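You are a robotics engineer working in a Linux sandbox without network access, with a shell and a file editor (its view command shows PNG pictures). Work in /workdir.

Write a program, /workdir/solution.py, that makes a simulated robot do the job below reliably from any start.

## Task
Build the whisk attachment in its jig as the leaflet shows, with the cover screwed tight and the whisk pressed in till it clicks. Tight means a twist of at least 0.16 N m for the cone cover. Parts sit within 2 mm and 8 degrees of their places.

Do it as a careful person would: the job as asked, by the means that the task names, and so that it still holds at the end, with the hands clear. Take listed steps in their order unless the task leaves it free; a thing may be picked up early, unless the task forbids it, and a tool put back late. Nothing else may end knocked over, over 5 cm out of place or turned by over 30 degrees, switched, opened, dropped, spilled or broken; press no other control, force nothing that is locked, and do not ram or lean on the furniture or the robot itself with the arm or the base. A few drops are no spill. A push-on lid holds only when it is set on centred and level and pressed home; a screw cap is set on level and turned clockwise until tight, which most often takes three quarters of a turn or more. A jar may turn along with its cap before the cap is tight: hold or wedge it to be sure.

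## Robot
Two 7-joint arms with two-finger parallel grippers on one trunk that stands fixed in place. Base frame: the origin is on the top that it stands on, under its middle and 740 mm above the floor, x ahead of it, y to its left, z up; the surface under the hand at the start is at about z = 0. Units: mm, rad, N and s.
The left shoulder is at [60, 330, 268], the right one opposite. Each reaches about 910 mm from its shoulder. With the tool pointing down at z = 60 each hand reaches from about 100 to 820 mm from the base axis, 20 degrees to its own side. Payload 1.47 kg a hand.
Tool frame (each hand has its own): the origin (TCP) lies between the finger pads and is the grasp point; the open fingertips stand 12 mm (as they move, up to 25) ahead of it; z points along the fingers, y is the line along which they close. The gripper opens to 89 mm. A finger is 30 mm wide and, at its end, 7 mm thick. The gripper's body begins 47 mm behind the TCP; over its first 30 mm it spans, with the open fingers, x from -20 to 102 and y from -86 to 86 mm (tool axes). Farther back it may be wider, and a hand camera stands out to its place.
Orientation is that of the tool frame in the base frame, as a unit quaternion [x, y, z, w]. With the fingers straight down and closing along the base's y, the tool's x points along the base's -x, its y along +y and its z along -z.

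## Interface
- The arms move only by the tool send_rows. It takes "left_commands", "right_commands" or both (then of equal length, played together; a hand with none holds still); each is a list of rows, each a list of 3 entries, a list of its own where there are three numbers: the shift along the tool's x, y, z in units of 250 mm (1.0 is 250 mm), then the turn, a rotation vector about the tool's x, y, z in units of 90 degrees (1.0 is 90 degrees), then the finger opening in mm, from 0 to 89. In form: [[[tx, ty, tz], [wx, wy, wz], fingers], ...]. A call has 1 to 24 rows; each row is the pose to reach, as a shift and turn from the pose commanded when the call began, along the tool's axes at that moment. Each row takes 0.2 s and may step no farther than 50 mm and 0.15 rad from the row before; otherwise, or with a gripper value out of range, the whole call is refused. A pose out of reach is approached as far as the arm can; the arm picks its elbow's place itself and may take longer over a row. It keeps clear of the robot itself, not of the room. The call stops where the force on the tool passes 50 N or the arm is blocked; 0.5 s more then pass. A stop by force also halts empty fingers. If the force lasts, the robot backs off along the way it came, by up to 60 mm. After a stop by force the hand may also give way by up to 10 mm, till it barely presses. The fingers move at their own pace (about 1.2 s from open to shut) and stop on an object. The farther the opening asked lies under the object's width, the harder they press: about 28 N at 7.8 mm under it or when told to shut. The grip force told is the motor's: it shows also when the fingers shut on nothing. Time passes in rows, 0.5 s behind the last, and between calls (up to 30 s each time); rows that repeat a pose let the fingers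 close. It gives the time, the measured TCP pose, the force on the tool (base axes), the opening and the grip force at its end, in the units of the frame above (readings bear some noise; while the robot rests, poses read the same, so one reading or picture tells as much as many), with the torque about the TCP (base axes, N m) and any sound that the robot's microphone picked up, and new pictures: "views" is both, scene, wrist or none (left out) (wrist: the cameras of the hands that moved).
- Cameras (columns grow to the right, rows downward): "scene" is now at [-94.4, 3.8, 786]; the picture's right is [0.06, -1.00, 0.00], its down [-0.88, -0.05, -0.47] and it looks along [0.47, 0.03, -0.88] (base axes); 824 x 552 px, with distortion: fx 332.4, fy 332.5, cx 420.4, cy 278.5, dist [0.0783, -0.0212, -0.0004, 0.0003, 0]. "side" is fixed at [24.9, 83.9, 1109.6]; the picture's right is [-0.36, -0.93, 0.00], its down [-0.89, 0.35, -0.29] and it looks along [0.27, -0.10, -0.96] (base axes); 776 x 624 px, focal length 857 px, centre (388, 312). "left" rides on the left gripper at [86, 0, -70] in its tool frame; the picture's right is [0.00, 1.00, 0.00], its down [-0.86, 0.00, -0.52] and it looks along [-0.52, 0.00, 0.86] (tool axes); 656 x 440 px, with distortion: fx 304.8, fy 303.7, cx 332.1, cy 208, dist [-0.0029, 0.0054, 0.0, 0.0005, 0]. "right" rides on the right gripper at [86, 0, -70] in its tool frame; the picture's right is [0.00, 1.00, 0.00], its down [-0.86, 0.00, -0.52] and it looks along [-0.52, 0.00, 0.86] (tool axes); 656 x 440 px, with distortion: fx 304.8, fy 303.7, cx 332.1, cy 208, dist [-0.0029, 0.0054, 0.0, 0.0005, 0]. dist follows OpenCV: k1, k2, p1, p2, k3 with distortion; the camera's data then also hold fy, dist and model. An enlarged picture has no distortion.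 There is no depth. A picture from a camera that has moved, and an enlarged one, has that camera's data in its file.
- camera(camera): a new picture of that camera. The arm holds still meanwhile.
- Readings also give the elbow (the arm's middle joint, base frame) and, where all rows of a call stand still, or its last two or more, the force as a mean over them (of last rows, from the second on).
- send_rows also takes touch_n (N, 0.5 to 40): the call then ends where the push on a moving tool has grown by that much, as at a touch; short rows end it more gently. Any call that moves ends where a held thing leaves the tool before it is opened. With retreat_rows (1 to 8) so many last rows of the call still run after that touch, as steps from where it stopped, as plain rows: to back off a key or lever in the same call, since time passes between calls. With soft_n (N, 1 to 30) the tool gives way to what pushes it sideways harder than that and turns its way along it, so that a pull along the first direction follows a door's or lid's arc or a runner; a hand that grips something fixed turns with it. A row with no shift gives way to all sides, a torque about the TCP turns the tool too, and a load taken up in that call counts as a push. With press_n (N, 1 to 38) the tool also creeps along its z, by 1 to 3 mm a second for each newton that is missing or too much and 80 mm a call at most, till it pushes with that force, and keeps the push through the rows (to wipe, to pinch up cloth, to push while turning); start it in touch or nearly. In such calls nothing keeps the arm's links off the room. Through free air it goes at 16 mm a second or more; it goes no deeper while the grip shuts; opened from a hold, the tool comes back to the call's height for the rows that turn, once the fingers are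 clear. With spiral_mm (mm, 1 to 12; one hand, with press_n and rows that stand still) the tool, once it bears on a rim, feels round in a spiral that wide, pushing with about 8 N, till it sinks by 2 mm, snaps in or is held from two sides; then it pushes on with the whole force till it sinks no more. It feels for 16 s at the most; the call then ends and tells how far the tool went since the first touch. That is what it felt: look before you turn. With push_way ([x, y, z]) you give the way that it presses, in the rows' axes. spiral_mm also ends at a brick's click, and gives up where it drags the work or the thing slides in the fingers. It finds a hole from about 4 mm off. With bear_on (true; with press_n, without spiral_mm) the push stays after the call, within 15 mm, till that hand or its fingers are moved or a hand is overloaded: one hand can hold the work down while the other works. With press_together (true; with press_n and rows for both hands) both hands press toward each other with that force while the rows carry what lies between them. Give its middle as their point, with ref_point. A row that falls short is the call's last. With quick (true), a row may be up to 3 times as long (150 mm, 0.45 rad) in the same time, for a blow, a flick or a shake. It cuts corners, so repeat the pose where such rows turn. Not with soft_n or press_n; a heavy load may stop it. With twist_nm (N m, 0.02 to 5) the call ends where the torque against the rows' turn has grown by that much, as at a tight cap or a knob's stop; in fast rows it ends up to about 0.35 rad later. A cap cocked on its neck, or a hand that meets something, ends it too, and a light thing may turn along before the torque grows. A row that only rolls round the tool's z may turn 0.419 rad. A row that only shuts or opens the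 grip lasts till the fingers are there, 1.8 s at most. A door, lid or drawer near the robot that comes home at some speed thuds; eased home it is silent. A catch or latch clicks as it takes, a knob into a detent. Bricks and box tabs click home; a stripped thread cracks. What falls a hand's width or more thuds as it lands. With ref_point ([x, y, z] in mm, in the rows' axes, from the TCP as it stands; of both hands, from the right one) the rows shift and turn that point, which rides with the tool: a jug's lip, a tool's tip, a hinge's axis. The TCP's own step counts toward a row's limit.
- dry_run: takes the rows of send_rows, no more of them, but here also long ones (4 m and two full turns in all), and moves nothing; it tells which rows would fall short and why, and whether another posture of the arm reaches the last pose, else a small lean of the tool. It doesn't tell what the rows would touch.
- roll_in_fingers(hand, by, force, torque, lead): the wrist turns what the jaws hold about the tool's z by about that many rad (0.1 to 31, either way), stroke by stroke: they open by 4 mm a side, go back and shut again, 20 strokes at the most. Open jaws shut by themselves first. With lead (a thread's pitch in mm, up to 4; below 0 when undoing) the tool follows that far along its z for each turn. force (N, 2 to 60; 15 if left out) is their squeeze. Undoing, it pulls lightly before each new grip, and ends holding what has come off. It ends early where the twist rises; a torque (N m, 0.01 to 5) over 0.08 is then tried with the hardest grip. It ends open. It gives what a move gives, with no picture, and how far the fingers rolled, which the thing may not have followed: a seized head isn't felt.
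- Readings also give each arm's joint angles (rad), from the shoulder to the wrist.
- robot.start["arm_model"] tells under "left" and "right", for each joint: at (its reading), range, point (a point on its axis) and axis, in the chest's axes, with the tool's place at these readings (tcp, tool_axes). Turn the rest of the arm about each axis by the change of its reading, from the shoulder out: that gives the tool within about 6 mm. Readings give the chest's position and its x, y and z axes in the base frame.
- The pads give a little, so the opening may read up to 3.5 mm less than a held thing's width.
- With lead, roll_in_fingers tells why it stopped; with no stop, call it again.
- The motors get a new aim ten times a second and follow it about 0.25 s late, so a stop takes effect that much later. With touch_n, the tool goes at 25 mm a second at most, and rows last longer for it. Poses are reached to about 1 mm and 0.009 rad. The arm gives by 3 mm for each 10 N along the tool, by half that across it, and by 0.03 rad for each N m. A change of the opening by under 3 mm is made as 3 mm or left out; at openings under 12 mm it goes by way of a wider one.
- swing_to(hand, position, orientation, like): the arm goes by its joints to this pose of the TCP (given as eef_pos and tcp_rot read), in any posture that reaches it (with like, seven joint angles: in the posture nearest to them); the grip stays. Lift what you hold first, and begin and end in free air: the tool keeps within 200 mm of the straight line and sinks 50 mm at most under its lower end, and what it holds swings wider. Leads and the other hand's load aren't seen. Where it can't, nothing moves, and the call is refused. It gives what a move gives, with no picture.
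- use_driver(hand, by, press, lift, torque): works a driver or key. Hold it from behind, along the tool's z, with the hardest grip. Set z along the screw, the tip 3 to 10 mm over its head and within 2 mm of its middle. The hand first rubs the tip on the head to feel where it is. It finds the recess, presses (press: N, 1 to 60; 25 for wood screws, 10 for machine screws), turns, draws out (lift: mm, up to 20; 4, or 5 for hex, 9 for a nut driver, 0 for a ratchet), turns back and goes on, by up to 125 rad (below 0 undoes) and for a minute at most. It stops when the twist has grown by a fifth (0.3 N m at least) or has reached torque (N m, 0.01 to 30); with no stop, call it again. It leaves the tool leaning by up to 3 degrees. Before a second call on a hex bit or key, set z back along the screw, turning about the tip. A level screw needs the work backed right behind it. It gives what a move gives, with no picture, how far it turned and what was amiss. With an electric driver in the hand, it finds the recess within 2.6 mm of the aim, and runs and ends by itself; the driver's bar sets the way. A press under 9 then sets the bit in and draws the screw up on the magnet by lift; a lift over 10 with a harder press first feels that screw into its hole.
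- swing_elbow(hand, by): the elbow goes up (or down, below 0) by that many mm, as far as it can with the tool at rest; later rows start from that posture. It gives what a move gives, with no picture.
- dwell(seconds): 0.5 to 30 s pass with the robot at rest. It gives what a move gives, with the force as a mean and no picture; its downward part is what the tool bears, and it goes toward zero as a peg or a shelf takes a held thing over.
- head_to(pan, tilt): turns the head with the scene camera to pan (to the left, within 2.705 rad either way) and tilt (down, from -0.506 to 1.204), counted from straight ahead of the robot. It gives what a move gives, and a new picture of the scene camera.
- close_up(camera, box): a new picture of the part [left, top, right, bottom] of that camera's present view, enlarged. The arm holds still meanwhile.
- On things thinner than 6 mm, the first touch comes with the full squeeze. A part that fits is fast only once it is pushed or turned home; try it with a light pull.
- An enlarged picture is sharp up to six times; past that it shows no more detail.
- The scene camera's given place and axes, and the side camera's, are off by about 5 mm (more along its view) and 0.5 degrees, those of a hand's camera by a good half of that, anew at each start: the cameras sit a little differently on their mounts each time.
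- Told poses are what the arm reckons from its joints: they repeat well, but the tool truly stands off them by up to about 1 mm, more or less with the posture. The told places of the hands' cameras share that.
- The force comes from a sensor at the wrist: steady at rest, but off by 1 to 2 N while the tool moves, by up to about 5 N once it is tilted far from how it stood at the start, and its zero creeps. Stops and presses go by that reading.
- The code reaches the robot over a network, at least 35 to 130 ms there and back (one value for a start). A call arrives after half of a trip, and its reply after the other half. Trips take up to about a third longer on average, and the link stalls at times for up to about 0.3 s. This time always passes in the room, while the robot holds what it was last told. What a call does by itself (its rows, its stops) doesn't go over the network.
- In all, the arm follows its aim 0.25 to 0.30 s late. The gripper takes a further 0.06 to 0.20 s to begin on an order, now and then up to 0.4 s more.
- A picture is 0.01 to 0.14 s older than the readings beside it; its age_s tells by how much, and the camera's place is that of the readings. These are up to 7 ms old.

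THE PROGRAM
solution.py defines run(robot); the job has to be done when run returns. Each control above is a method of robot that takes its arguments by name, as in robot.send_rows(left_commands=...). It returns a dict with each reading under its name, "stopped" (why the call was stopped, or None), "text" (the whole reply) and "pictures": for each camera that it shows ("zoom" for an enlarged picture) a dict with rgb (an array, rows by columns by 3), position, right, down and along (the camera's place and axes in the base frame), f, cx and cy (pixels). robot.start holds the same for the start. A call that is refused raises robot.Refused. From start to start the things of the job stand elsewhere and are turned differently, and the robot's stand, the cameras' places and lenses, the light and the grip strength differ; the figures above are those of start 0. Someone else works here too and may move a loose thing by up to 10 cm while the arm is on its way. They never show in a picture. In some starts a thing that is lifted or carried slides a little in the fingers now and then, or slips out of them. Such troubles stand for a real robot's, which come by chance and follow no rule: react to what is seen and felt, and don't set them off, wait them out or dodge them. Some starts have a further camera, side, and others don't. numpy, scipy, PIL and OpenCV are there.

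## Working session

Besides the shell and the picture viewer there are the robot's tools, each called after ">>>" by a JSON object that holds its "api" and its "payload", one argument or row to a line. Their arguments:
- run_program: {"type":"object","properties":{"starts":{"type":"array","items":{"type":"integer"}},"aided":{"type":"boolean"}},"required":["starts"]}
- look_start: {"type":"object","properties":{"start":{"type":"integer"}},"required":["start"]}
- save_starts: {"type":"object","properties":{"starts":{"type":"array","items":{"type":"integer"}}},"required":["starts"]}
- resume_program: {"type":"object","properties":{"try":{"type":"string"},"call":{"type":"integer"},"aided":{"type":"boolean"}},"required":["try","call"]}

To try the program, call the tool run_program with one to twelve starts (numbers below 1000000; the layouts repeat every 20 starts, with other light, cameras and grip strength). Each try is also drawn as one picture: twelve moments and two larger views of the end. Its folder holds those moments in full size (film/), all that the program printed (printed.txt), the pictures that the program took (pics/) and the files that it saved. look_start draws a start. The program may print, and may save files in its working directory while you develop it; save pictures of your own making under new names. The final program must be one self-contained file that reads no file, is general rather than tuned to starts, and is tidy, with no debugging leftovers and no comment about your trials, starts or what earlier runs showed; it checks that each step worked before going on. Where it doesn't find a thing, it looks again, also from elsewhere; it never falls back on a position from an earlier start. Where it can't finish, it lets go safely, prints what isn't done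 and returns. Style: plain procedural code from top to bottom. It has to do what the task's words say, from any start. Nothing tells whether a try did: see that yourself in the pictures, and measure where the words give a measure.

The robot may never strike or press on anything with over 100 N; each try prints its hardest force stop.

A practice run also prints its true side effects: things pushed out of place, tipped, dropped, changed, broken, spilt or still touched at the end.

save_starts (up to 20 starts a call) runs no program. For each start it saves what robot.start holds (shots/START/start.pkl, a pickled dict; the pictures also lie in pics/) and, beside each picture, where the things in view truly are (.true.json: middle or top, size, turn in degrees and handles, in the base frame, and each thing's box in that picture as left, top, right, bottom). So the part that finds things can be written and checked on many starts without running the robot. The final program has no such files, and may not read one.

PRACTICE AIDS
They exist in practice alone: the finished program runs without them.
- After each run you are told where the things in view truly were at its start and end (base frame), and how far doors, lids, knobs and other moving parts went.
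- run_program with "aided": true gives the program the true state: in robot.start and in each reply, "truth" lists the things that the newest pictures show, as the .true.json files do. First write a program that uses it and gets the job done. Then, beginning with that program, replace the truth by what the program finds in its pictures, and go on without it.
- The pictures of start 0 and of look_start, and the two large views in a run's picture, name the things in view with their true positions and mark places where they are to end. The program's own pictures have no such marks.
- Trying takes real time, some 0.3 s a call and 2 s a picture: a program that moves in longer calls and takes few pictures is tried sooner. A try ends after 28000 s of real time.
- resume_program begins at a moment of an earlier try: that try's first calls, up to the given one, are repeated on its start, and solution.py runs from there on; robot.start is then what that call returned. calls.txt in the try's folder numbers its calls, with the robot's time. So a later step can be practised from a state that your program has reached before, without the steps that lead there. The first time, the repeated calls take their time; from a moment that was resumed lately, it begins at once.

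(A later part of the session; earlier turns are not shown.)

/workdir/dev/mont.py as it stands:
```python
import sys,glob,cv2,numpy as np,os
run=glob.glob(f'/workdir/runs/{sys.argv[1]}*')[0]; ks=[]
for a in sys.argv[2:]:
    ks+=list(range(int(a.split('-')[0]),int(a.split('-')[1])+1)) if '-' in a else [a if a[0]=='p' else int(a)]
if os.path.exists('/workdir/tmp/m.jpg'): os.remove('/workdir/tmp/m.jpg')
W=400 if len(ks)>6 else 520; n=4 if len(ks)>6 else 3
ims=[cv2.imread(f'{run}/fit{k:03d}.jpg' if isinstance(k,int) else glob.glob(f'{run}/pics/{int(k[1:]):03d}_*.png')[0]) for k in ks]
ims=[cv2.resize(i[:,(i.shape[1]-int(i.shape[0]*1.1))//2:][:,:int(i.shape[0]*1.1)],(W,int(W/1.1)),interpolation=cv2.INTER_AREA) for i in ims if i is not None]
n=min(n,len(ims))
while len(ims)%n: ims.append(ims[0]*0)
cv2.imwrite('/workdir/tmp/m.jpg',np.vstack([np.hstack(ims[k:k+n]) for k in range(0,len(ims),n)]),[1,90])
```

```bash
cd /workdir; cat runs/041*/log.txt | sed -e 's/ T [-0-9.]* q [-0-9. ]* g / g /' | cut -c1-170 | head -230
```

```text
[261] OFFSET -2.3 0
[261] >> take seal
[262] dry every row is in reach
[263] send l 454.2 234.7 169.3 57.0 y29.5 l0.1 F 0.0 0.0 0.0 g 0.1 w 34.8  
[264]   srch 1 seal 238.0 168.2 0.1 y-0.0 t0.0 s 1.03
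[265] send l 455.3 237.0 167.9 37.4 y29.5 l0.1 F 0.0 0.2 0.1 g 0.0 w 34.8  
[266] send l 456.6 238.4 167.7 26.9 y29.0 l0.1 F 0.1 0.1 -0.1 g 0.0 w 34.8 touch=4 
[267] send l 458.0 238.6 167.4 27.1 y29.0 l-0.2 F 0.1 0.1 0.1 g 1.6 w 19.2  
[267] >> line_up left 0
[268] send l 461.1 411.1 71.4 126.5 y34.2 l0.3 F -0.1 0.2 0.1 g 1.4 w 19.2  
[269] send l 462.3 412.1 68.9 126.5 y33.7 l-0.4 F 0.0 0.1 0.0 g 1.7 w 19.2  
[270]   fit 2 seal 411.8 68.8 99.5 y4.8 t0.6 s 0.77
[271]   fit 3 spindle 381.0 49.5 47.5 y-34.9 t0.0 s 0.94
[271]   fit 4 spindle 381.0 49.5 47.6 y-0.2 t0.0 s 0.95
[272] send l 465.3 380.8 50.1 120.2 y34.3 l0.3 F 0.0 0.3 0.0 g 1.3 w 19.2  
[273] send l 466.5 380.0 47.8 120.5 y33.8 l0.2 F -0.1 0.3 0.0 g 1.2 w 19.2  
[274] send l 468.0 379.8 48.7 109.2 y33.8 l-0.1 F 0.3 -0.1 1.9 g 3.1 w 20.0 touch=7 
[275] send l 469.2 379.6 48.8 108.8 y34.3 l-0.1 F 0.0 0.0 0.0 g 0.0 w 24.8  
[276] send l 470.0 379.5 48.5 117.3 y34.3 l-0.4 F -0.1 0.1 0.0 g 0.0 w 24.8  
[277] send l 471.1 379.8 48.7 116.5 y34.3 l0.0 F 0.4 0.0 0.1 g 0.1 w 30.0  
[277] >> press_seal left
[278] send l 471.9 379.2 48.9 126.2 y34.3 l-0.4 F -0.2 0.3 -0.1 g 0.0 w 30.0  
[279] send l 473.4 381.9 49.3 126.4 y34.2 l0.1 F 0.2 0.0 0.0 g 0.0 w 14.8  
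[280] send l 475.7 381.4 49.3 117.3 y34.2 l0.2 F -1.3 1.1 3.1 g 0.9 w 14.4 touch=10 stopped in row 9 (left hand): TOUCH
[281] send l 476.6 380.5 49.3 126.3 y34.2 l0.3 F 0.0 -0.2 -0.2 g 0.0 w 14.4  stopped in row 2 (left hand): the held thing left the tool; the commanded pose is now the mea
[282] send l 478.0 380.5 49.4 126.2 y34.2 l0.3 F 0.0 -0.2 -0.2 g 0.0 w 29.6  
[283] send l 479.8 410.8 69.9 128.4 y34.2 l-0.1 F -0.1 0.4 -0.1 g 0.1 w 29.6  
[284]   fit 5 seal 379.3 48.4 78.0 y4.9 t0.4 s 0.34
[284]   fit 6 seal 377.9 47.9 82.9 y4.9 t1.6 s 0.35
[284]   srch 7 seal 381.1 49.2 76.0 y-0.0 t0.0 s 0.45
[284]   srch 8 seal 381.9 49.1 80.8 y-161.8 t26.9 s 0.67
[284]   srch 9 seal 377.3 47.4 88.0 y29.9 t102.6 s 0.53
[284]   fit 10 seal 380.3 48.8 82.7 y0.0 t20.2 s 0.61
[284]   fit 11 seal 380.3 48.9 82.8 y-0.2 t21.2 s 0.61
[284]   fit 12 seal 376.7 46.9 89.3 y31.0 t108.3 s 0.43
[284]   fit 13 seal 376.5 46.9 89.4 y29.5 t109.2 s 0.36
[284]   fit 14 seal 381.3 49.2 83.7 y-162.6 t31.5 s 0.9
[284]   fit 15 seal 381.3 49.2 83.7 y-162.6 t31.5 s 0.9
[285] send l 485.5 379.1 86.3 127.9 y91.5 l0.1 F 0.1 0.3 -0.2 g 0.0 w 29.6  
[286]   fit 16 seal 379.3 49.5 79.9 y4.9 t0.3 s 0.3
[286]   fit 17 seal 379.0 48.6 82.0 y4.9 t1.0 s 0.38
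[287] send l 488.4 379.2 48.4 127.8 y34.0 l-0.2 F 0.1 0.4 0.0 g 0.0 w 29.6  
[288] send l 490.1 379.8 48.9 109.8 y34.0 l-0.2 F 0.0 0.3 -0.2 g 0.0 w 29.6 touch=3 
[289] send l 491.8 379.8 48.4 110.0 y33.7 l-0.1 F 0.0 0.0 -0.3 g 8.4 w 21.2  
[290] send l 493.2 379.8 48.7 125.9 y33.7 l-0.1 F 0.0 0.6 -0.3 g 8.2 w 21.2  
[290] >> line_up left 0.7
[291] send l 495.9 390.0 81.7 127.0 y74.0 l-0.0 F 0.1 0.1 -0.1 g 8.0 w 21.2  
[292]   fit 18 seal 390.8 83.1 100.8 y-117.5 t32.6 s 0.65
[292]   fit 19 seal 391.5 84.2 101.1 y-119.5 t41.6 s 0.47
[292]   fit 20 seal 390.5 82.2 100.4 y-122.0 t22.5 s 0.32
[292]   fit 21 seal 390.7 84.3 101.9 y-112.0 t56.0 s 0.36
[292]   fit 22 seal 390.7 81.5 100.2 y-121.2 t8.6 s 0.27
[292] TROUBLE the seal has tipped in the fingers
[292] MARK trouble
[292] >> put_down left
[293] send l 496.9 390.0 81.7 127.0 y74.0 l-0.0 F 0.1 0.2 -0.2 g 8.1 w 21.2  
[294] dry every row is in reach
[295] send l 501.3 389.0 187.0 42.8 y69.7 l32.0 F -0.2 0.4 -0.4 g 8.2 w 21.2  
[296] send l 503.4 389.2 186.9 29.6 y69.7 l32.0 F -0.3 0.3 0.4 g 7.9 w 21.2 touch=3 stopped in row 7 (left hand): TOUCH
[297] send l 504.6 389.1 186.9 29.5 y69.5 l32.0 F -0.3 0.3 0.0 g 0.1 w 25.6  
[298] send l 505.4 389.8 186.5 37.9 y69.2 l32.1 F -0.1 0.2 0.0 g 0.1 w 25.6  
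[299] send l 506.4 389.6 186.7 37.5 y69.0 l32.2 F -0.1 0.3 -0.2 g 0.0 w 30.4  
[299] >> survey
[300] send l 510.1 327.1 461.1 320.0 y74.8 l0.3 F 0.1 0.2 -0.3 g 0.1 w 30.4  
[301] send l 511.1 330.4 459.5 319.7 y74.3 l-0.2 F -0.1 0.1 -0.3 g 0.0 w 30.4  
[302] swin l 513.1 330.0 459.8 319.7 y74.6 l0.0 F -0.1 0.2 -0.2 g 0.1 w 30.4  
[303] swin r 515.4 330.5 -460.2 319.7 y-74.4 l-0.0 F 0.1 0.2 0.1 g 0.1 w 32.0  
[304] head r 516.4 330.3 -460.2 319.6 y-74.4 l0.0 F -0.1 0.3 0.2 g 0.1 w 32.0 pan=0.0 tilt=1.09 
[311] swin l 520.6 330.0 459.7 319.9 y74.3 l-0.1 F 0.1 0.5 -0.2 g 0.0 w 30.4  
[312] swin r 522.8 330.2 -459.9 320.4 y-74.6 l-0.2 F 0.1 0.5 0.4 g 0.0 w 32.0  
[312] NOTED 1s whisk 519 -201 T83; seal 384 177 MISSING []
[312] >> take seal
[313] send l 530.9 385.2 177.0 57.1 y29.0 l-0.1 F -0.1 0.6 0.1 g 0.0 w 34.4  
[314]   srch 23 seal 384.4 174.8 0.0 y-0.0 t0.0 s 1.05
[315] send l 532.0 384.8 174.9 38.3 y29.0 l-0.1 F -0.1 0.5 0.0 g 0.1 w 34.4  
[316] send l 533.3 383.8 174.7 26.3 y28.5 l0.3 F 0.2 0.3 0.0 g 0.1 w 34.4 touch=4 
[317] send l 534.7 384.1 174.6 27.6 y28.5 l0.3 F 0.0 0.4 0.6 g 0.9 w 19.2  
[317] >> line_up left 0
[318] send l 537.1 409.3 69.1 127.2 y33.8 l0.0 F 0.0 0.5 0.0 g 1.6 w 19.2  
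[319]   fit 24 seal 408.9 68.8 99.6 y5.3 t1.1 s 0.65
[319]   fit 25 seal 409.5 68.8 99.7 y5.4 t11.0 s 0.3
[319]   fit 26 seal 408.8 68.9 99.7 y5.3 t9.0 s 0.38
[319]   fit 27 seal 410.4 69.7 100.1 y4.9 t26.6 s 0.32
[319]   fit 28 seal 409.2 68.7 100.0 y5.3 t24.7 s 0.27
[320]   fit 29 spindle 381.3 49.7 47.5 y59.8 t0.0 s 0.93
[320]   fit 30 spindle 381.3 49.7 47.6 y121.1 t0.0 s 0.93
[321] send l 540.2 381.3 50.0 119.5 y33.8 l0.0 F 0.1 0.2 -0.1 g 1.2 w 19.2  
[322] send l 541.6 381.9 49.8 110.4 y33.8 l-0.3 F 0.2 0.5 0.4 g 2.6 w 20.0 touch=7 
[323] send l 542.8 381.9 49.8 110.4 y33.8 l-0.3 F -0.1 0.6 0.1 g 0.1 w 24.8  
[324] send l 543.6 382.0 49.7 117.7 y33.8 l-0.1 F 0.1 0.5 -0.3 g 0.0 w 24.8  
[325] send l 544.6 382.0 49.6 117.7 y33.8 l-0.1 F 0.3 0.5 -0.3 g 0.0 w 29.6  
[325] >> press_seal left
[326] send l 545.5 382.2 49.2 126.4 y33.8 l0.0 F 0.1 0.2 0.0 g 0.0 w 29.6  
[327] send l 546.9 381.0 50.3 126.6 y33.8 l-0.3 F 0.1 0.6 0.1 g 0.1 w 14.8  
[328] send l 549.7 381.7 49.2 109.1 y33.8 l-0.1 F -1.9 2.0 6.4 g 1.2 w 15.2 touch=10 
[329] send l 550.7 381.3 49.5 116.0 y33.8 l-0.1 F 0.0 0.5 -0.2 g 0.0 w 14.8  
[330] send l 552.1 381.3 49.6 115.9 y33.8 l-0.1 F -0.1 0.6 -0.2 g 0.1 w 29.6  
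[331] send l 553.7 413.2 71.2 128.6 y33.9 l0.3 F -0.1 0.4 -0.2 g 0.2 w 29.6  
[332]   fit 31 seal 381.3 49.4 76.2 y5.3 t0.3 s 0.94
[332] MARK 13 fitted
[333] send l 555.1 380.8 49.2 128.2 y33.9 l-0.4 F 0.0 0.4 -0.3 g 0.0 w 29.6  
[334] send l 557.1 381.6 49.0 102.6 y33.9 l-0.1 F 0.0 0.4 -0.1 g 0.0 w 29.6 touch=3 
[335] send l 558.4 381.7 49.0 102.6 y33.9 l0.3 F -0.2 0.4 0.0 g 4.6 w 20.8  
[336] send l 560.6 381.6 49.1 124.3 y33.9 l0.3 F -0.1 0.5 -0.3 g 4.7 w 20.8  
[336] >> put_down left
[337] send l 561.4 381.7 49.1 124.3 y33.9 l0.2 F -0.2 0.6 -0.2 g 4.3 w 20.8  
[338] send l 564.0 259.4 50.3 41.3 y40.5 l0.6 F 0.0 0.4 -0.1 g 4.7 w 20.8  
[339] send l 566.3 260.5 50.3 26.1 y40.3 l0.6 F 0.0 0.6 0.0 g 4.6 w 20.4 touch=3 stopped in row 8 (left hand): TOUCH
[340] send l 567.5 260.4 50.3 26.0 y40.3 l0.6 F 0.0 0.7 -0.1 g 0.1 w 24.4  
[341] send l 568.3 260.1 50.5 34.2 y40.3 l0.6 F 0.0 0.4 -0.1 g 0.1 w 24.4  
[342] send l 569.4 260.2 50.4 34.3 y40.4 l0.5 F -0.2 0.5 -0.1 g 0.0 w 29.2  
[342] OFFSET 2.3 0
[342] >> take seal
[343] send l 572.2 260.4 50.3 56.3 y36.0 l-0.1 F 0.0 0.5 0.0 g 0.1 w 35.2  
[344]   srch 32 seal 260.3 50.4 0.1 y-0.0 t0.0 s 1.02
[345] send l 573.4 260.6 50.1 37.3 y35.5 l0.2 F 0.0 0.5 0.0 g 0.0 w 35.2  
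[346] send l 574.8 260.5 49.9 27.6 y35.5 l-0.1 F -0.1 0.2 0.0 g 0.1 w 35.2 touch=4 
[347] send l 576.2 260.4 50.1 27.7 y35.5 l-0.2 F -0.1 0.7 0.5 g 1.5 w 19.2  
[347] >> line_up left 0
[348] send l 579.0 410.4 69.8 128.2 y33.8 l0.0 F -0.1 0.4 -0.4 g 2.0 w 19.2  
[349]   fit 33 seal 410.6 68.9 100.6 y-1.7 t1.0 s 0.64
[349]   fit 34 seal 411.0 68.8 100.7 y-1.7 t11.2 s 0.27
[349]   fit 35 seal 410.7 68.6 100.6 y-1.7 t9.4 s 0.39
[349]   fit 36 seal 411.9 69.6 101.0 y-1.8 t26.2 s 0.27
[349]   fit 37 seal 410.5 68.3 101.0 y-1.7 t26.6 s 0.29
[350]   fit 38 spindle 381.7 48.4 47.5 y-158.9 t0.0 s 0.92
[350]   fit 39 spindle 381.7 48.4 47.6 y-156.3 t0.0 s 0.92
[351] send l 582.0 380.8 48.8 120.2 y33.8 l0.2 F 0.3 0.7 -0.1 g 1.8 w 19.2  
[352] send l 583.3 384.4 50.8 119.9 y33.8 l-0.3 F 0.0 0.3 -0.2 g 2.0 w 19.2  
[353] send l 584.7 383.4 50.5 109.8 y33.8 l0.2 F 0.2 0.4 -0.3 g 1.3 w 19.6 touch=7 
[354] send l 585.9 383.4 50.5 109.7 y33.8 l0.2 F 0.2 0.5 -0.2 g 0.1 w 24.4  
[355] send l 586.7 382.9 50.9 117.6 y33.8 l0.2 F 0.0 0.5 -0.1 g 0.0 w 24.4  
[356] send l 587.7 383.0 50.9 117.7 y33.8 l0.2 F 0.1 0.3 -0.3 g 0.0 w 29.2  
[356] >> press_seal left
[357] send l 588.5 383.2 50.5 125.8 y33.8 l0.1 F -0.5 0.6 -0.4 g 0.0 w 29.2  
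[358] send l 589.9 381.5 48.6 126.4 y33.8 l-0.1 F 0.2 0.4 -0.2 g 0.1 w 14.4  
[359] send l 592.2 381.7 48.3 117.1 y33.8 l-0.1 F -0.6 1.0 1.4 g 0.8 w 14.4 touch=10 stopped in row 9 (left hand): TOUCH
[360] send l 593.2 381.6 48.5 127.1 y33.8 l-0.1 F -0.2 0.6 0.1 g 0.0 w 14.4  
[361] send l 594.7 381.7 48.4 127.1 y33.8 l0.3 F 0.0 0.4 0.0 g 0.0 w 30.4  
[362] send l 596.3 414.7 70.9 128.0 y33.8 l-0.2 F 0.0 0.5 0.0 g 0.0 w 30.4  
[363]   fit 40 seal 383.9 50.6 76.9 y-1.7 t0.2 s 0.25
[363]   fit 41 seal 382.0 49.8 83.2 y-1.7 t0.7 s 0.31
[363]   srch 42 seal 384.7 50.9 76.0 y-0.0 t0.0 s 0.4
[363]   srch 43 seal 382.7 49.5 80.5 y50.8 t25.8 s 0.69
[363]   srch 44 seal 379.3 47.5 87.9 y41.6 t102.6 s 0.62
[363]   fit 45 seal 383.0 50.9 79.2 y-0.0 t3.3 s 0.2
[363]   fit 46 seal 382.0 49.8 83.2 y-0.0 t1.1 s 0.32
[363]   fit 47 seal 379.0 47.3 88.6 y41.2 t104.8 s 0.44
[363]   fit 48 seal 379.1 47.4 88.4 y41.7 t104.9 s 0.45
[363]   fit 49 seal 381.3 49.0 83.6 y51.3 t26.5 s 0.84
[363]   fit 50 seal 381.3 49.0 83.6 y51.3 t26.5 s 0.84
[364] send l 601.8 383.1 87.7 128.6 y91.1 l-0.0 F 0.1 0.4 -0.2 g 0.0 w 30.4  
[365]   fit 51 seal 381.7 51.4 77.0 y-1.7 t0.5 s 0.22
[365]   fit 52 seal 382.4 49.1 82.0 y-1.7 t0.3 s 0.24
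[366] send l 604.7 382.4 51.0 128.3 y34.0 l-0.1 F -0.1 0.5 -0.3 g 0.0 w 27.2  
[367] send l 606.3 382.5 50.7 110.9 y34.1 l0.3 F 0.1 0.3 -0.2 g 0.1 w 27.2 touch=3 
[368] send l 607.5 382.4 50.6 110.9 y34.0 l0.4 F 0.2 0.4 0.4 g 5.1 w 20.4  
[369] send l 609.0 381.8 51.0 126.9 y34.0 l0.4 F 0.1 0.3 -0.5 g 5.2 w 20.4  
[369] >> line_up left 0.7
[370] send l 611.6 392.0 83.8 127.0 y73.6 l-0.0 F 0.0 0.4 -0.2 g 5.5 w 20.4  
[371]   fit 53 seal 391.8 81.6 99.7 y90.8 t26.0 s 0.81
[371] TROUBLE the seal has tipped in the fingers
[371] MARK trouble
[371] >> put_down left
[372] send l 612.5 392.1 83.7 127.1 y73.6 l-0.0 F 0.2 0.3 -0.2 g 5.2 w 20.4  
[373] dry every row is in reach
[374] send l 614.8 330.0 165.4 43.0 y65.6 l-25.4 F 0.2 0.4 -0.3 g 5.5 w 20.4  
[375] send l 616.9 331.1 166.0 29.5 y65.6 l-25.4 F 0.2 0.5 0.4 g 5.4 w 20.4 touch=3 stopped in row 7 (left hand): TOUCH
[376] send l 618.2 331.0 165.9 29.4 y65.6 l-25.4 F 0.2 0.2 -0.3 g 0.1 w 25.2  
[377] send l 619.0 330.7 166.2 37.0 y65.6 l-25.4 F 0.1 0.1 -0.2 g 0.0 w 25.2  
[378] send l 620.0 330.7 166.2 36.9 y65.6 l-25.4 F -0.2 0.1 -0.1 g 0.0 w 30.0  
[378] >> survey
[379] send l 624.6 328.3 460.5 319.8 y75.0 l-0.0 F -0.1 0.2 0.0 g 0.0 w 30.0  
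[380] send l 625.5 331.1 460.6 319.7 y74.3 l-0.1 F -0.1 0.2 0.3 g 0.0 w 30.0  
[381] swin l 627.4 330.1 460.6 319.6 y74.5 l-0.1 F 0.0 0.3 -0.1 g 0.1 w 30.0  
[382] swin r 629.6 330.4 -460.7 320.1 y-74.6 l0.1 F 0.4 0.0 0.3 g 0.1 w 32.0  
[383] head r 630.7 330.3 -460.5 320.3 y-74.5 l-0.1 F 0.1 0.2 0.2 g 0.2 w 32.0 pan=0.0 tilt=1.09 
[390] swin l 634.8 330.3 460.2 319.6 y74.6 l0.2 F -0.2 0.3 -0.2 g 0.0 w 30.0  
[391] swin r 637.0 330.2 -460.4 319.3 y-74.6 l0.0 F -0.1 0.0 0.6 g 0.0 w 32.0  
[391] NOTED 1s whisk 519 -201 T83; seal 334 177 MISSING []
[391] >> take seal
[392] send l 645.3 333.0 177.2 55.8 y42.6 l-0.1 F 0.0 0.0 0.1 g 0.1 w 35.2  
[393]   srch 54 seal 335.4 175.2 -0.1 y0.0 t0.0 s 0.98
[394] send l 646.6 335.1 175.3 37.7 y43.2 l0.0 F -0.3 0.2 -0.1 g 0.1 w 35.2  
[395] send l 647.8 335.4 175.1 27.6 y42.7 l0.3 F -0.2 0.3 0.0 g 0.1 w 35.2 touch=4 
[396] send l 649.2 335.4 175.1 27.9 y42.7 l0.3 F -0.2 0.3 1.0 g 2.6 w 18.0  
[396] >> line_up left 0
[397] send l 651.9 410.5 67.6 127.6 y33.6 l-0.1 F 0.0 0.4 0.1 g 2.1 w 18.0  
[398]   fit 55 seal 411.0 67.7 99.6 y-9.1 t0.4 s 0.86
[399]   fit 56 spindle 380.9 49.2 47.6 y-76.3 t0.0 s 0.93
[399]   fit 57 spindle 380.8 49.1 47.8 y-4.3 t0.0 s 0.95
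[400] send l 654.9 380.2 49.3 120.6 y33.8 l-0.1 F -0.2 0.4 0.3 g 2.4 w 18.0  
[401] send l 656.3 380.7 48.5 110.9 y33.8 l-0.1 F -0.6 1.0 2.1 g 1.7 w 18.0 touch=7 
[402] send l 657.5 380.3 48.7 110.5 y33.8 l-0.1 F -0.2 0.3 0.0 g 0.0 w 22.8  
[403] send l 658.3 379.8 48.2 118.5 y33.8 l-0.1 F 0.0 0.1 0.0 g 0.1 w 22.8  
[404] send l 659.5 380.1 48.7 118.7 y33.8 l0.1 F -0.1 0.2 0.1 g 0.0 w 27.6  
[404] >> press_seal left
[405] send l 660.4 380.5 48.9 125.9 y33.8 l-0.1 F -0.1 0.3 -0.1 g 0.0 w 27.6  
[406] send l 661.8 380.5 48.8 125.8 y33.8 l0.2 F 0.0 0.2 -0.2 g 0.1 w 14.8  
[407] send l 664.4 381.1 48.7 109.2 y33.8 l0.1 F -2.3 0.8 4.8 g 0.6 w 14.8 touch=10 
[408] send l 665.4 380.6 48.6 116.5 y33.8 l-0.1 F -0.1 0.6 -0.1 g 0.1 w 14.8  
[409] send l 666.8 380.5 48.8 117.3 y33.8 l-0.1 F -0.4 0.4 0.1 g 0.0 w 29.6  
[410] send l 668.4 413.1 69.7 127.4 y33.8 l-0.2 F -0.4 0.7 -0.3 g 0.2 w 29.6  
[411]   fit 58 seal 381.6 49.2 76.0 y-8.9 t0.2 s 0.95
[411] MARK 13 fitted
[412] send l 669.8 382.3 49.8 128.7 y33.8 l0.1 F 0.0 0.4 0.1 g 0.0 w 29.6  
[413] send l 672.0 381.1 49.5 102.8 y33.8 l0.2 F -0.1 0.4 0.0 g 0.0 w 29.6 touch=3 
[414] send l 673.4 381.1 49.5 102.8 y33.8 l0.2 F -0.1 0.2 0.0 g 4.2 w 20.4  
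[415] send l 675.6 380.7 49.1 125.2 y33.8 l-0.0 F 0.1 0.4 0.2 g 4.2 w 20.4  
[415] >> put_down left
[416] send l 676.4 380.7 49.0 125.3 y33.8 l0.1 F -0.1 0.2 0.0 g 4.2 w 20.4  
[417] send l 679.1 259.4 50.3 41.3 y40.3 l0.3 F -0.1 0.5 -0.1 g 3.4 w 20.4  
[418] send l 681.2 259.9 50.2 26.9 y40.9 l0.2 F -0.2 0.3 -0.3 g 3.4 w 20.4 touch=3 stopped in row 8 (left hand): TOUCH
[419] send l 682.7 259.9 50.2 26.8 y40.9 l0.3 F -0.1 0.3 -0.2 g 0.2 w 25.2  
[420] send l 683.5 259.7 49.5 34.6 y40.9 l0.6 F 0.3 0.0 -0.3 g 0.0 w 25.2  
[421] send l 684.5 260.0 49.8 34.5 y40.9 l0.6 F -0.1 0.3 -0.1 g 0.1 w 30.0  
[421] OFFSET -1.7 0
[421] >> take seal
[422] send l 687.4 260.2 50.7 56.8 y35.6 l-0.3 F 0.1 0.2 0.1 g 0.1 w 35.2  
[423]   srch 59 seal 259.6 50.3 0.0 y0.0 t0.0 s 1.02
[424] send l 688.5 259.8 50.1 37.7 y35.6 l-0.0 F 0.0 0.4 0.1 g 0.1 w 35.2  
[425] send l 689.7 259.9 49.9 26.9 y35.6 l0.0 F -0.1 0.3 -0.3 g 0.1 w 35.2 touch=4 
[426] send l 691.3 259.9 49.6 27.3 y35.6 l0.1 F -0.1 -0.1 0.8 g 2.9 w 17.6  
[426] >> line_up left 0
[427] send l 694.2 409.7 68.5 127.0 y33.8 l0.3 F -0.2 0.2 -0.1 g 2.1 w 17.6  
[428]   fit 60 seal 409.9 69.2 99.7 y-1.8 t0.2 s 0.79
[429]   fit 61 spindle 380.7 49.2 47.7 y35.7 t0.0 s 0.94
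[429]   fit 62 spindle 380.6 49.2 47.9 y153.0 t0.0 s 0.93
[430] send l 697.2 379.9 48.5 119.8 y33.4 l-0.1 F -0.2 0.2 -0.2 g 2.2 w 17.6  
[431] send l 698.4 378.8 47.4 119.9 y33.9 l-0.1 F 0.2 0.1 -0.2 g 2.4 w 17.6  
```

```bash
cd /workdir; cat runs/041*/log.txt | sed -e 's/ T [-0-9.]* q [-0-9. ]* g / g /' | cut -c1-140 | tail -n +231 | grep -v "srch\|swin" | head -75; echo; grep -n "TROUBLE\|OFFSET\|MARK" runs/041*/log.txt | tail -22
```

```text
[432] send l 699.8 379.2 47.5 111.2 y33.9 l-0.2 F 0.1 1.0 3.4 g 2.6 w 17.6 touch=7 
[433] send l 701.0 379.1 47.7 109.0 y33.9 l0.2 F 0.1 0.3 0.1 g 0.1 w 22.4  
[434] send l 701.8 379.0 48.1 116.9 y34.0 l0.1 F 0.1 0.3 -0.4 g 0.1 w 22.4  
[435] send l 702.8 379.1 48.2 116.9 y34.0 l0.1 F 0.0 0.3 -0.4 g 0.1 w 27.6  
[435] >> press_seal left
[436] send l 703.6 378.3 47.2 126.8 y33.8 l0.2 F 0.1 0.3 -0.1 g 0.0 w 27.6  
[437] send l 705.1 381.4 49.5 125.6 y34.0 l-0.1 F 0.0 0.5 -0.3 g 0.0 w 14.4  
[438] send l 707.5 381.3 48.8 116.7 y34.0 l-0.1 F -0.4 0.6 0.7 g 1.5 w 15.2 touch=10 stopped in row 9 (left hand): TOUCH
[439] send l 708.5 381.1 49.4 126.7 y34.0 l-0.1 F -0.1 0.1 -0.2 g 0.1 w 14.4  
[440] send l 709.9 381.2 49.4 126.7 y34.0 l-0.1 F 0.1 0.2 -0.3 g 0.0 w 29.6  
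[441] send l 711.5 411.5 69.6 127.7 y34.0 l-0.1 F -0.1 0.0 -0.2 g 0.0 w 29.6  
[442]   fit 63 seal 381.4 48.5 76.3 y-1.7 t1.4 s 0.35
[442]   fit 64 seal 378.7 47.7 82.9 y-1.7 t2.4 s 0.44
[442]   fit 68 seal 380.5 48.6 83.1 y-0.0 t19.7 s 0.72
[442]   fit 69 seal 381.1 48.8 83.4 y0.4 t25.1 s 0.91
[442]   fit 70 seal 377.0 46.5 89.4 y30.3 t105.6 s 0.41
[442]   fit 71 seal 376.9 46.4 89.2 y31.3 t110.5 s 0.38
[442]   fit 72 seal 381.3 48.7 83.6 y-168.9 t26.7 s 0.94
[442]   fit 73 seal 381.3 49.0 83.7 y-169.4 t28.1 s 0.95
[443] send l 717.1 378.5 85.6 129.8 y91.5 l0.1 F 0.1 0.0 -0.4 g 0.1 w 29.6  
[444]   fit 74 seal 378.0 51.9 73.5 y-1.7 t0.1 s 0.33
[444]   fit 75 seal 379.6 48.2 83.0 y-1.7 t0.2 s 0.29
[445] send l 720.0 378.9 47.7 129.3 y34.0 l-0.1 F 0.0 0.2 -0.3 g 0.1 w 29.6  
[446] send l 721.6 379.9 47.1 110.3 y34.0 l-0.1 F 0.1 0.2 -0.2 g 0.0 w 29.6 touch=3 
[447] send l 722.8 379.7 47.3 110.2 y34.0 l-0.1 F -0.3 0.8 -0.1 g 4.6 w 20.4  
[448] send l 724.2 379.2 47.2 125.9 y34.0 l-0.4 F 0.3 0.2 -0.2 g 4.7 w 20.4  
[448] >> line_up left 0.7
[449] send l 727.5 390.4 81.0 127.4 y73.5 l0.1 F 0.2 0.0 0.0 g 4.5 w 20.4  
[450]   fit 76 seal 390.4 83.4 101.0 y-130.3 t28.9 s 0.88
[450] TROUBLE the seal has tipped in the fingers
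[450] MARK trouble
[450] >> put_down left
[451] send l 728.4 390.2 80.9 127.4 y73.5 l-0.1 F 0.0 0.2 0.1 g 4.6 w 20.4  
[452] dry every row is in reach
[453] send l 731.9 388.8 184.3 42.6 y69.7 l28.9 F -0.1 0.2 -0.1 g 4.4 w 20.4  
[454] send l 734.0 389.5 185.4 29.6 y69.6 l29.0 F -0.2 0.7 0.5 g 4.4 w 20.4 touch=3 stopped in row 7 (left hand): TOUCH
[455] send l 735.2 389.5 185.4 29.6 y69.6 l29.0 F 0.0 0.2 0.0 g 0.0 w 25.2  
[456] send l 736.0 388.3 185.4 37.4 y69.6 l29.3 F -0.1 -0.2 -0.1 g 0.1 w 25.2  
[457] send l 737.3 388.7 185.2 37.7 y69.6 l29.1 F -0.3 -0.1 0.1 g 0.0 w 30.0  
[457] >> survey
[458] send l 740.9 330.1 460.7 319.6 y74.3 l0.4 F -0.2 0.1 -0.2 g 0.0 w 30.0  
[461] head r 746.8 329.9 -459.7 320.0 y-74.6 l-0.2 F -0.3 0.2 0.2 g 0.0 w 32.0 pan=0.0 tilt=1.09 
[469] NOTED 1s whisk 519 -201 T83; seal 385 178 MISSING []
[469] >> take seal
[470] send l 760.0 383.2 177.9 55.9 y28.6 l0.0 F 0.2 0.1 0.0 g 0.1 w 35.2  
[472] send l 761.2 385.2 175.3 37.8 y29.2 l0.4 F -0.2 0.4 -0.4 g 0.0 w 35.2  
[473] send l 762.4 385.7 175.4 27.0 y28.6 l-0.1 F 0.2 0.0 -0.2 g 0.0 w 35.2 touch=4 
[474] send l 764.0 385.8 175.5 27.4 y28.6 l-0.1 F 0.1 -0.3 0.6 g 2.9 w 18.0  
[474] >> line_up left 0
[475] send l 766.4 409.9 68.8 127.4 y33.7 l-0.3 F 0.0 0.1 -0.3 g 2.3 w 18.0  
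[476]   fit 78 seal 409.6 68.6 100.1 y5.1 t0.4 s 0.82
[477]   fit 79 spindle 381.2 49.1 47.7 y153.0 t0.0 s 0.94
[477]   fit 80 spindle 381.1 49.1 47.9 y163.7 t0.0 s 0.94
[478] send l 769.3 381.3 49.3 119.3 y33.8 l-0.1 F -0.1 0.3 -0.2 g 2.6 w 18.0  
[479] send l 770.8 381.9 48.7 112.8 y33.8 l-0.1 F 0.1 0.4 -0.1 g 2.4 w 18.4 touch=7 stopped in row 4 (left hand): TOUCH
[480] send l 789.6 381.0 49.6 101.2 y34.6 l-0.0 F -3.1 -0.3 9.4 g 16.1 w 20.8 press=8 spira=2 the left tool went since the first touch: [-0.
[481] send l 791.2 380.5 49.8 101.1 y34.6 l0.0 F -0.1 0.3 -0.1 g 0.1 w 24.8  
[482] send l 792.0 381.6 52.2 104.8 y34.6 l-0.0 F 0.0 0.4 0.0 g 0.1 w 24.8  
[483] send l 793.0 381.5 52.2 104.8 y34.6 l0.0 F 0.1 0.1 0.0 g 0.0 w 30.0  
[483] >> press_seal left
[484] send l 794.2 381.5 51.8 126.4 y34.6 l-0.1 F -0.1 0.2 -0.2 g 0.1 w 30.0  
[485] send l 795.6 381.2 49.6 125.9 y34.6 l0.4 F 0.2 0.4 -0.2 g 0.0 w 14.0  
[486] send l 798.3 381.0 48.8 109.2 y34.6 l-0.3 F -1.8 1.2 4.8 g 0.6 w 14.4 touch=10 
[487] send l 799.3 380.7 48.7 117.0 y34.1 l-0.5 F -0.3 0.4 -0.1 g 0.0 w 14.0  
[488] send l 800.7 380.7 48.7 117.0 y34.1 l-0.5 F -0.3 0.3 -0.1 g 0.1 w 30.0  
[489] send l 802.3 412.3 71.2 128.2 y34.6 l0.3 F -0.2 0.3 -0.4 g 0.1 w 30.0  
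[490]   fit 81 seal 380.7 49.7 76.2 y6.0 t0.3 s 0.93
[490] MARK 13 fitted
[491] send l 803.7 380.9 49.7 128.2 y34.2 l-0.3 F 0.2 0.3 0.0 g 0.1 w 30.0  
[492] send l 805.7 380.6 49.7 102.5 y34.8 l0.1 F -0.1 0.5 0.0 g 0.1 w 30.0 touch=3 
[493] send l 807.4 380.6 49.7 102.5 y34.8 l0.1 F 0.0 0.3 0.1 g 8.4 w 20.8  
[494] send l 809.6 380.6 49.5 124.9 y34.8 l0.1 F -0.2 0.4 0.0 g 8.2 w 20.8  
[494] >> put_down left
[495] send l 810.4 380.6 49.5 124.7 y34.8 l0.1 F -0.2 0.3 -0.1 g 8.1 w 20.8  
[496] send l 813.0 259.1 50.4 41.0 y40.5 l0.2 F 0.2 0.3 0.0 g 8.0 w 20.8  

1:[261] OFFSET -2.3 0
53:[292] TROUBLE the seal has tipped in the fingers
54:[292] MARK trouble
100:[332] MARK 13 fitted
112:[342] OFFSET 2.3 0
162:[371] TROUBLE the seal has tipped in the fingers
163:[371] MARK trouble
205:[411] MARK 13 fitted
217:[421] OFFSET -1.7 0
263:[450] TROUBLE the seal has tipped in the fingers
264:[450] MARK trouble
306:[490] MARK 13 fitted
318:[500] OFFSET -1.5 1.5
370:[523] TROUBLE the seal isn't in its place
371:[523] MARK trouble
891:[559] MARK 12 fitted
911:[567] TROUBLE the seal isn't where it was seen
912:[567] MARK trouble
```

```bash
cd /workdir; cat runs/041*/log.txt | sed -e 's/ T [-0-9.]* q [-0-9. ]* g / g /' | cut -c1-140 | sed -n '330,372p;885,915p'; python dev/mont.py 041 $(grep "^\[52[13]\]   fit" runs/041*/log.txt | awk '{print $3}' | sed -n '1p;8p;9p;16p')
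```

```text
[507]   fit 86 seal 411.2 69.5 100.7 y-1.9 t27.7 s 0.29
[507]   fit 87 seal 409.4 68.5 100.6 y-1.6 t26.2 s 0.26
[508]   fit 88 spindle 380.6 49.5 47.5 y-156.3 t0.0 s 0.91
[508]   fit 89 spindle 380.6 49.4 47.6 y-73.7 t0.0 s 0.9
[509] send l 831.0 380.0 49.3 120.0 y33.4 l0.0 F -0.1 0.4 -0.1 g 1.9 w 19.2  
[510] send l 832.2 378.7 49.4 119.9 y33.9 l-0.2 F -0.1 0.4 0.0 g 1.4 w 19.2  
[511] send l 833.6 378.2 49.8 110.5 y33.9 l0.0 F -0.1 -0.1 1.3 g 1.9 w 19.2 touch=7 
[512] send l 834.9 378.1 49.7 109.5 y33.9 l0.1 F -0.2 0.2 0.1 g 0.1 w 24.0  
[513] send l 835.7 377.9 50.0 118.0 y33.9 l0.1 F -0.2 0.2 -0.3 g 0.2 w 24.0  
[514] send l 836.7 377.8 50.1 117.9 y33.9 l0.1 F -0.2 0.3 -0.2 g 0.1 w 28.8  
[514] >> press_seal left
[515] send l 837.5 378.0 50.1 126.6 y33.9 l0.1 F 0.1 0.3 0.1 g 0.1 w 28.8  
[516] send l 838.9 380.4 49.2 125.1 y33.8 l-0.3 F -0.1 0.6 -0.2 g 0.1 w 14.0  
[517] send l 841.7 381.6 50.7 112.0 y34.1 l0.0 F 0.4 2.1 1.9 g 0.3 w 14.4 touch=10 stopped in row 10 (left hand): TOUCH
[518] send l 842.8 380.5 49.2 121.6 y34.1 l0.3 F 0.0 0.4 -0.1 g 0.1 w 14.0  
[519] send l 844.2 380.6 49.2 121.6 y34.1 l0.3 F 0.0 0.4 -0.1 g 0.0 w 30.0  
[520] send l 845.8 410.0 71.0 127.7 y34.1 l0.0 F -0.2 0.5 -0.2 g 0.0 w 30.0  
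[521]   fit 90 seal 376.9 52.1 76.6 y-1.7 t0.4 s 0.25
[521]   fit 91 seal 377.5 51.5 81.6 y-1.7 t0.4 s 0.22
[521]   srch 92 seal 379.6 53.3 76.0 y-0.0 t0.0 s 0.29
[521]   srch 93 seal 377.3 54.1 80.4 y-101.5 t25.8 s 0.35
[521]   srch 94 seal 375.9 49.8 86.2 y135.0 t79.7 s 0.39
[521]   fit 95 seal 380.8 54.0 74.3 y-0.0 t3.4 s 0.26
[521]   fit 96 seal 381.1 54.1 73.5 y0.0 t3.9 s 0.25
[521]   fit 97 seal 377.1 53.5 82.4 y-101.1 t26.0 s 0.23
[521]   fit 98 seal 377.1 53.6 82.9 y-101.0 t28.0 s 0.25
[521]   fit 99 seal 375.6 49.8 87.7 y133.8 t80.8 s 0.27
[521]   fit 100 seal 375.4 49.1 88.7 y133.6 t80.9 s 0.27
[522] send l 851.3 377.9 88.1 128.3 y91.3 l0.0 F -0.1 0.5 0.2 g 0.1 w 30.0  
[523]   fit 101 seal 377.0 52.7 73.1 y-1.7 t0.6 s 0.24
[523]   fit 102 seal 377.5 51.6 81.2 y-1.7 t0.6 s 0.21
[523]   srch 103 seal 377.3 53.5 75.9 y0.0 t0.0 s 0.05
[523]   srch 104 seal 379.0 51.6 78.1 y-167.5 t12.0 s 0.16
[523]   srch 105 seal 380.5 47.4 86.9 y129.8 t93.4 s 0.63
[523]   fit 106 seal 377.1 53.1 78.7 y-0.0 t3.0 s 0.24
[523]   fit 107 seal 377.1 52.9 79.6 y0.1 t6.7 s 0.22
[523]   fit 108 seal 379.3 51.1 79.3 y-167.3 t14.1 s 0.22
[523]   fit 109 seal 379.6 50.6 80.5 y-167.2 t15.8 s 0.2
[523]   fit 110 seal 380.2 48.5 84.7 y129.0 t97.2 s 0.42
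[523]   fit 111 seal 380.2 48.6 84.6 y129.0 t97.4 s 0.41
[523] TROUBLE the seal isn't in its place
[523] MARK trouble
[523] >> survey
[559]   srch 608 seal 460.4 84.2 4.2 y-22.0 t23.5 s -0.86
[559]   srch 609 seal 467.0 62.6 10.4 y65.6 t82.0 s -1.0
[559]   srch 610 seal 459.7 82.6 4.2 y4.8 t23.5 s -0.86
[559]   srch 611 seal 470.1 85.8 11.0 y78.7 t93.4 s -0.06
[559]   srch 612 seal 483.4 145.3 5.3 y124.5 t30.4 s -0.87
[559]   srch 613 seal 489.3 141.4 11.6 y118.2 t99.2 s -0.05
[559] MARK 12 fitted
[559] >> take seal
[560] dry every row is in reach
[561] send l 993.2 306.9 81.2 138.1 y-21.8 l-2.7 F -0.2 0.4 0.1 g 0.1 w 35.2  
[562] send l 994.8 355.2 57.8 134.9 y-22.5 l-17.4 F -0.2 0.3 0.2 g 0.1 w 35.2  
[563]   srch 614 seal 391.9 45.2 62.1 y0.0 t0.0 s -1.0
[563]   srch 615 seal 400.8 44.7 64.5 y167.5 t13.2 s 0.47
[563]   srch 616 seal 394.8 44.5 72.6 y15.7 t90.0 s 0.73
[563]   fit 617 seal 399.5 45.1 65.4 y167.5 t12.5 s 0.4
[563]   fit 618 seal 398.9 45.3 65.9 y167.4 t12.3 s 0.42
[563]   fit 619 seal 395.3 44.3 72.3 y16.2 t90.0 s 0.55
[563]   fit 620 seal 395.5 44.3 72.2 y16.2 t89.9 s 0.55
[564] dry every row is in reach
[565] send l 1002.3 426.8 67.3 138.2 y121.5 l0.2 F 0.1 0.3 0.1 g 0.0 w 35.2  
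[566] send l 1006.1 416.2 50.1 135.7 y-164.1 l-25.6 F -0.2 0.5 0.1 g 0.1 w 35.2  
[567]   srch 621 seal 373.3 43.9 62.1 y0.0 t0.0 s -1.0
[567]   srch 622 seal 377.9 43.5 65.9 y49.8 t21.2 s -0.65
[567]   srch 623 seal 417.8 57.8 72.6 y-79.0 t88.9 s 0.37
[567]   fit 624 seal 416.8 57.4 71.5 y-79.5 t87.9 s 0.32
[567]   fit 625 seal 416.6 57.4 71.4 y-79.5 t87.9 s 0.32
[567] TROUBLE the seal isn't where it was seen
[567] MARK trouble
```

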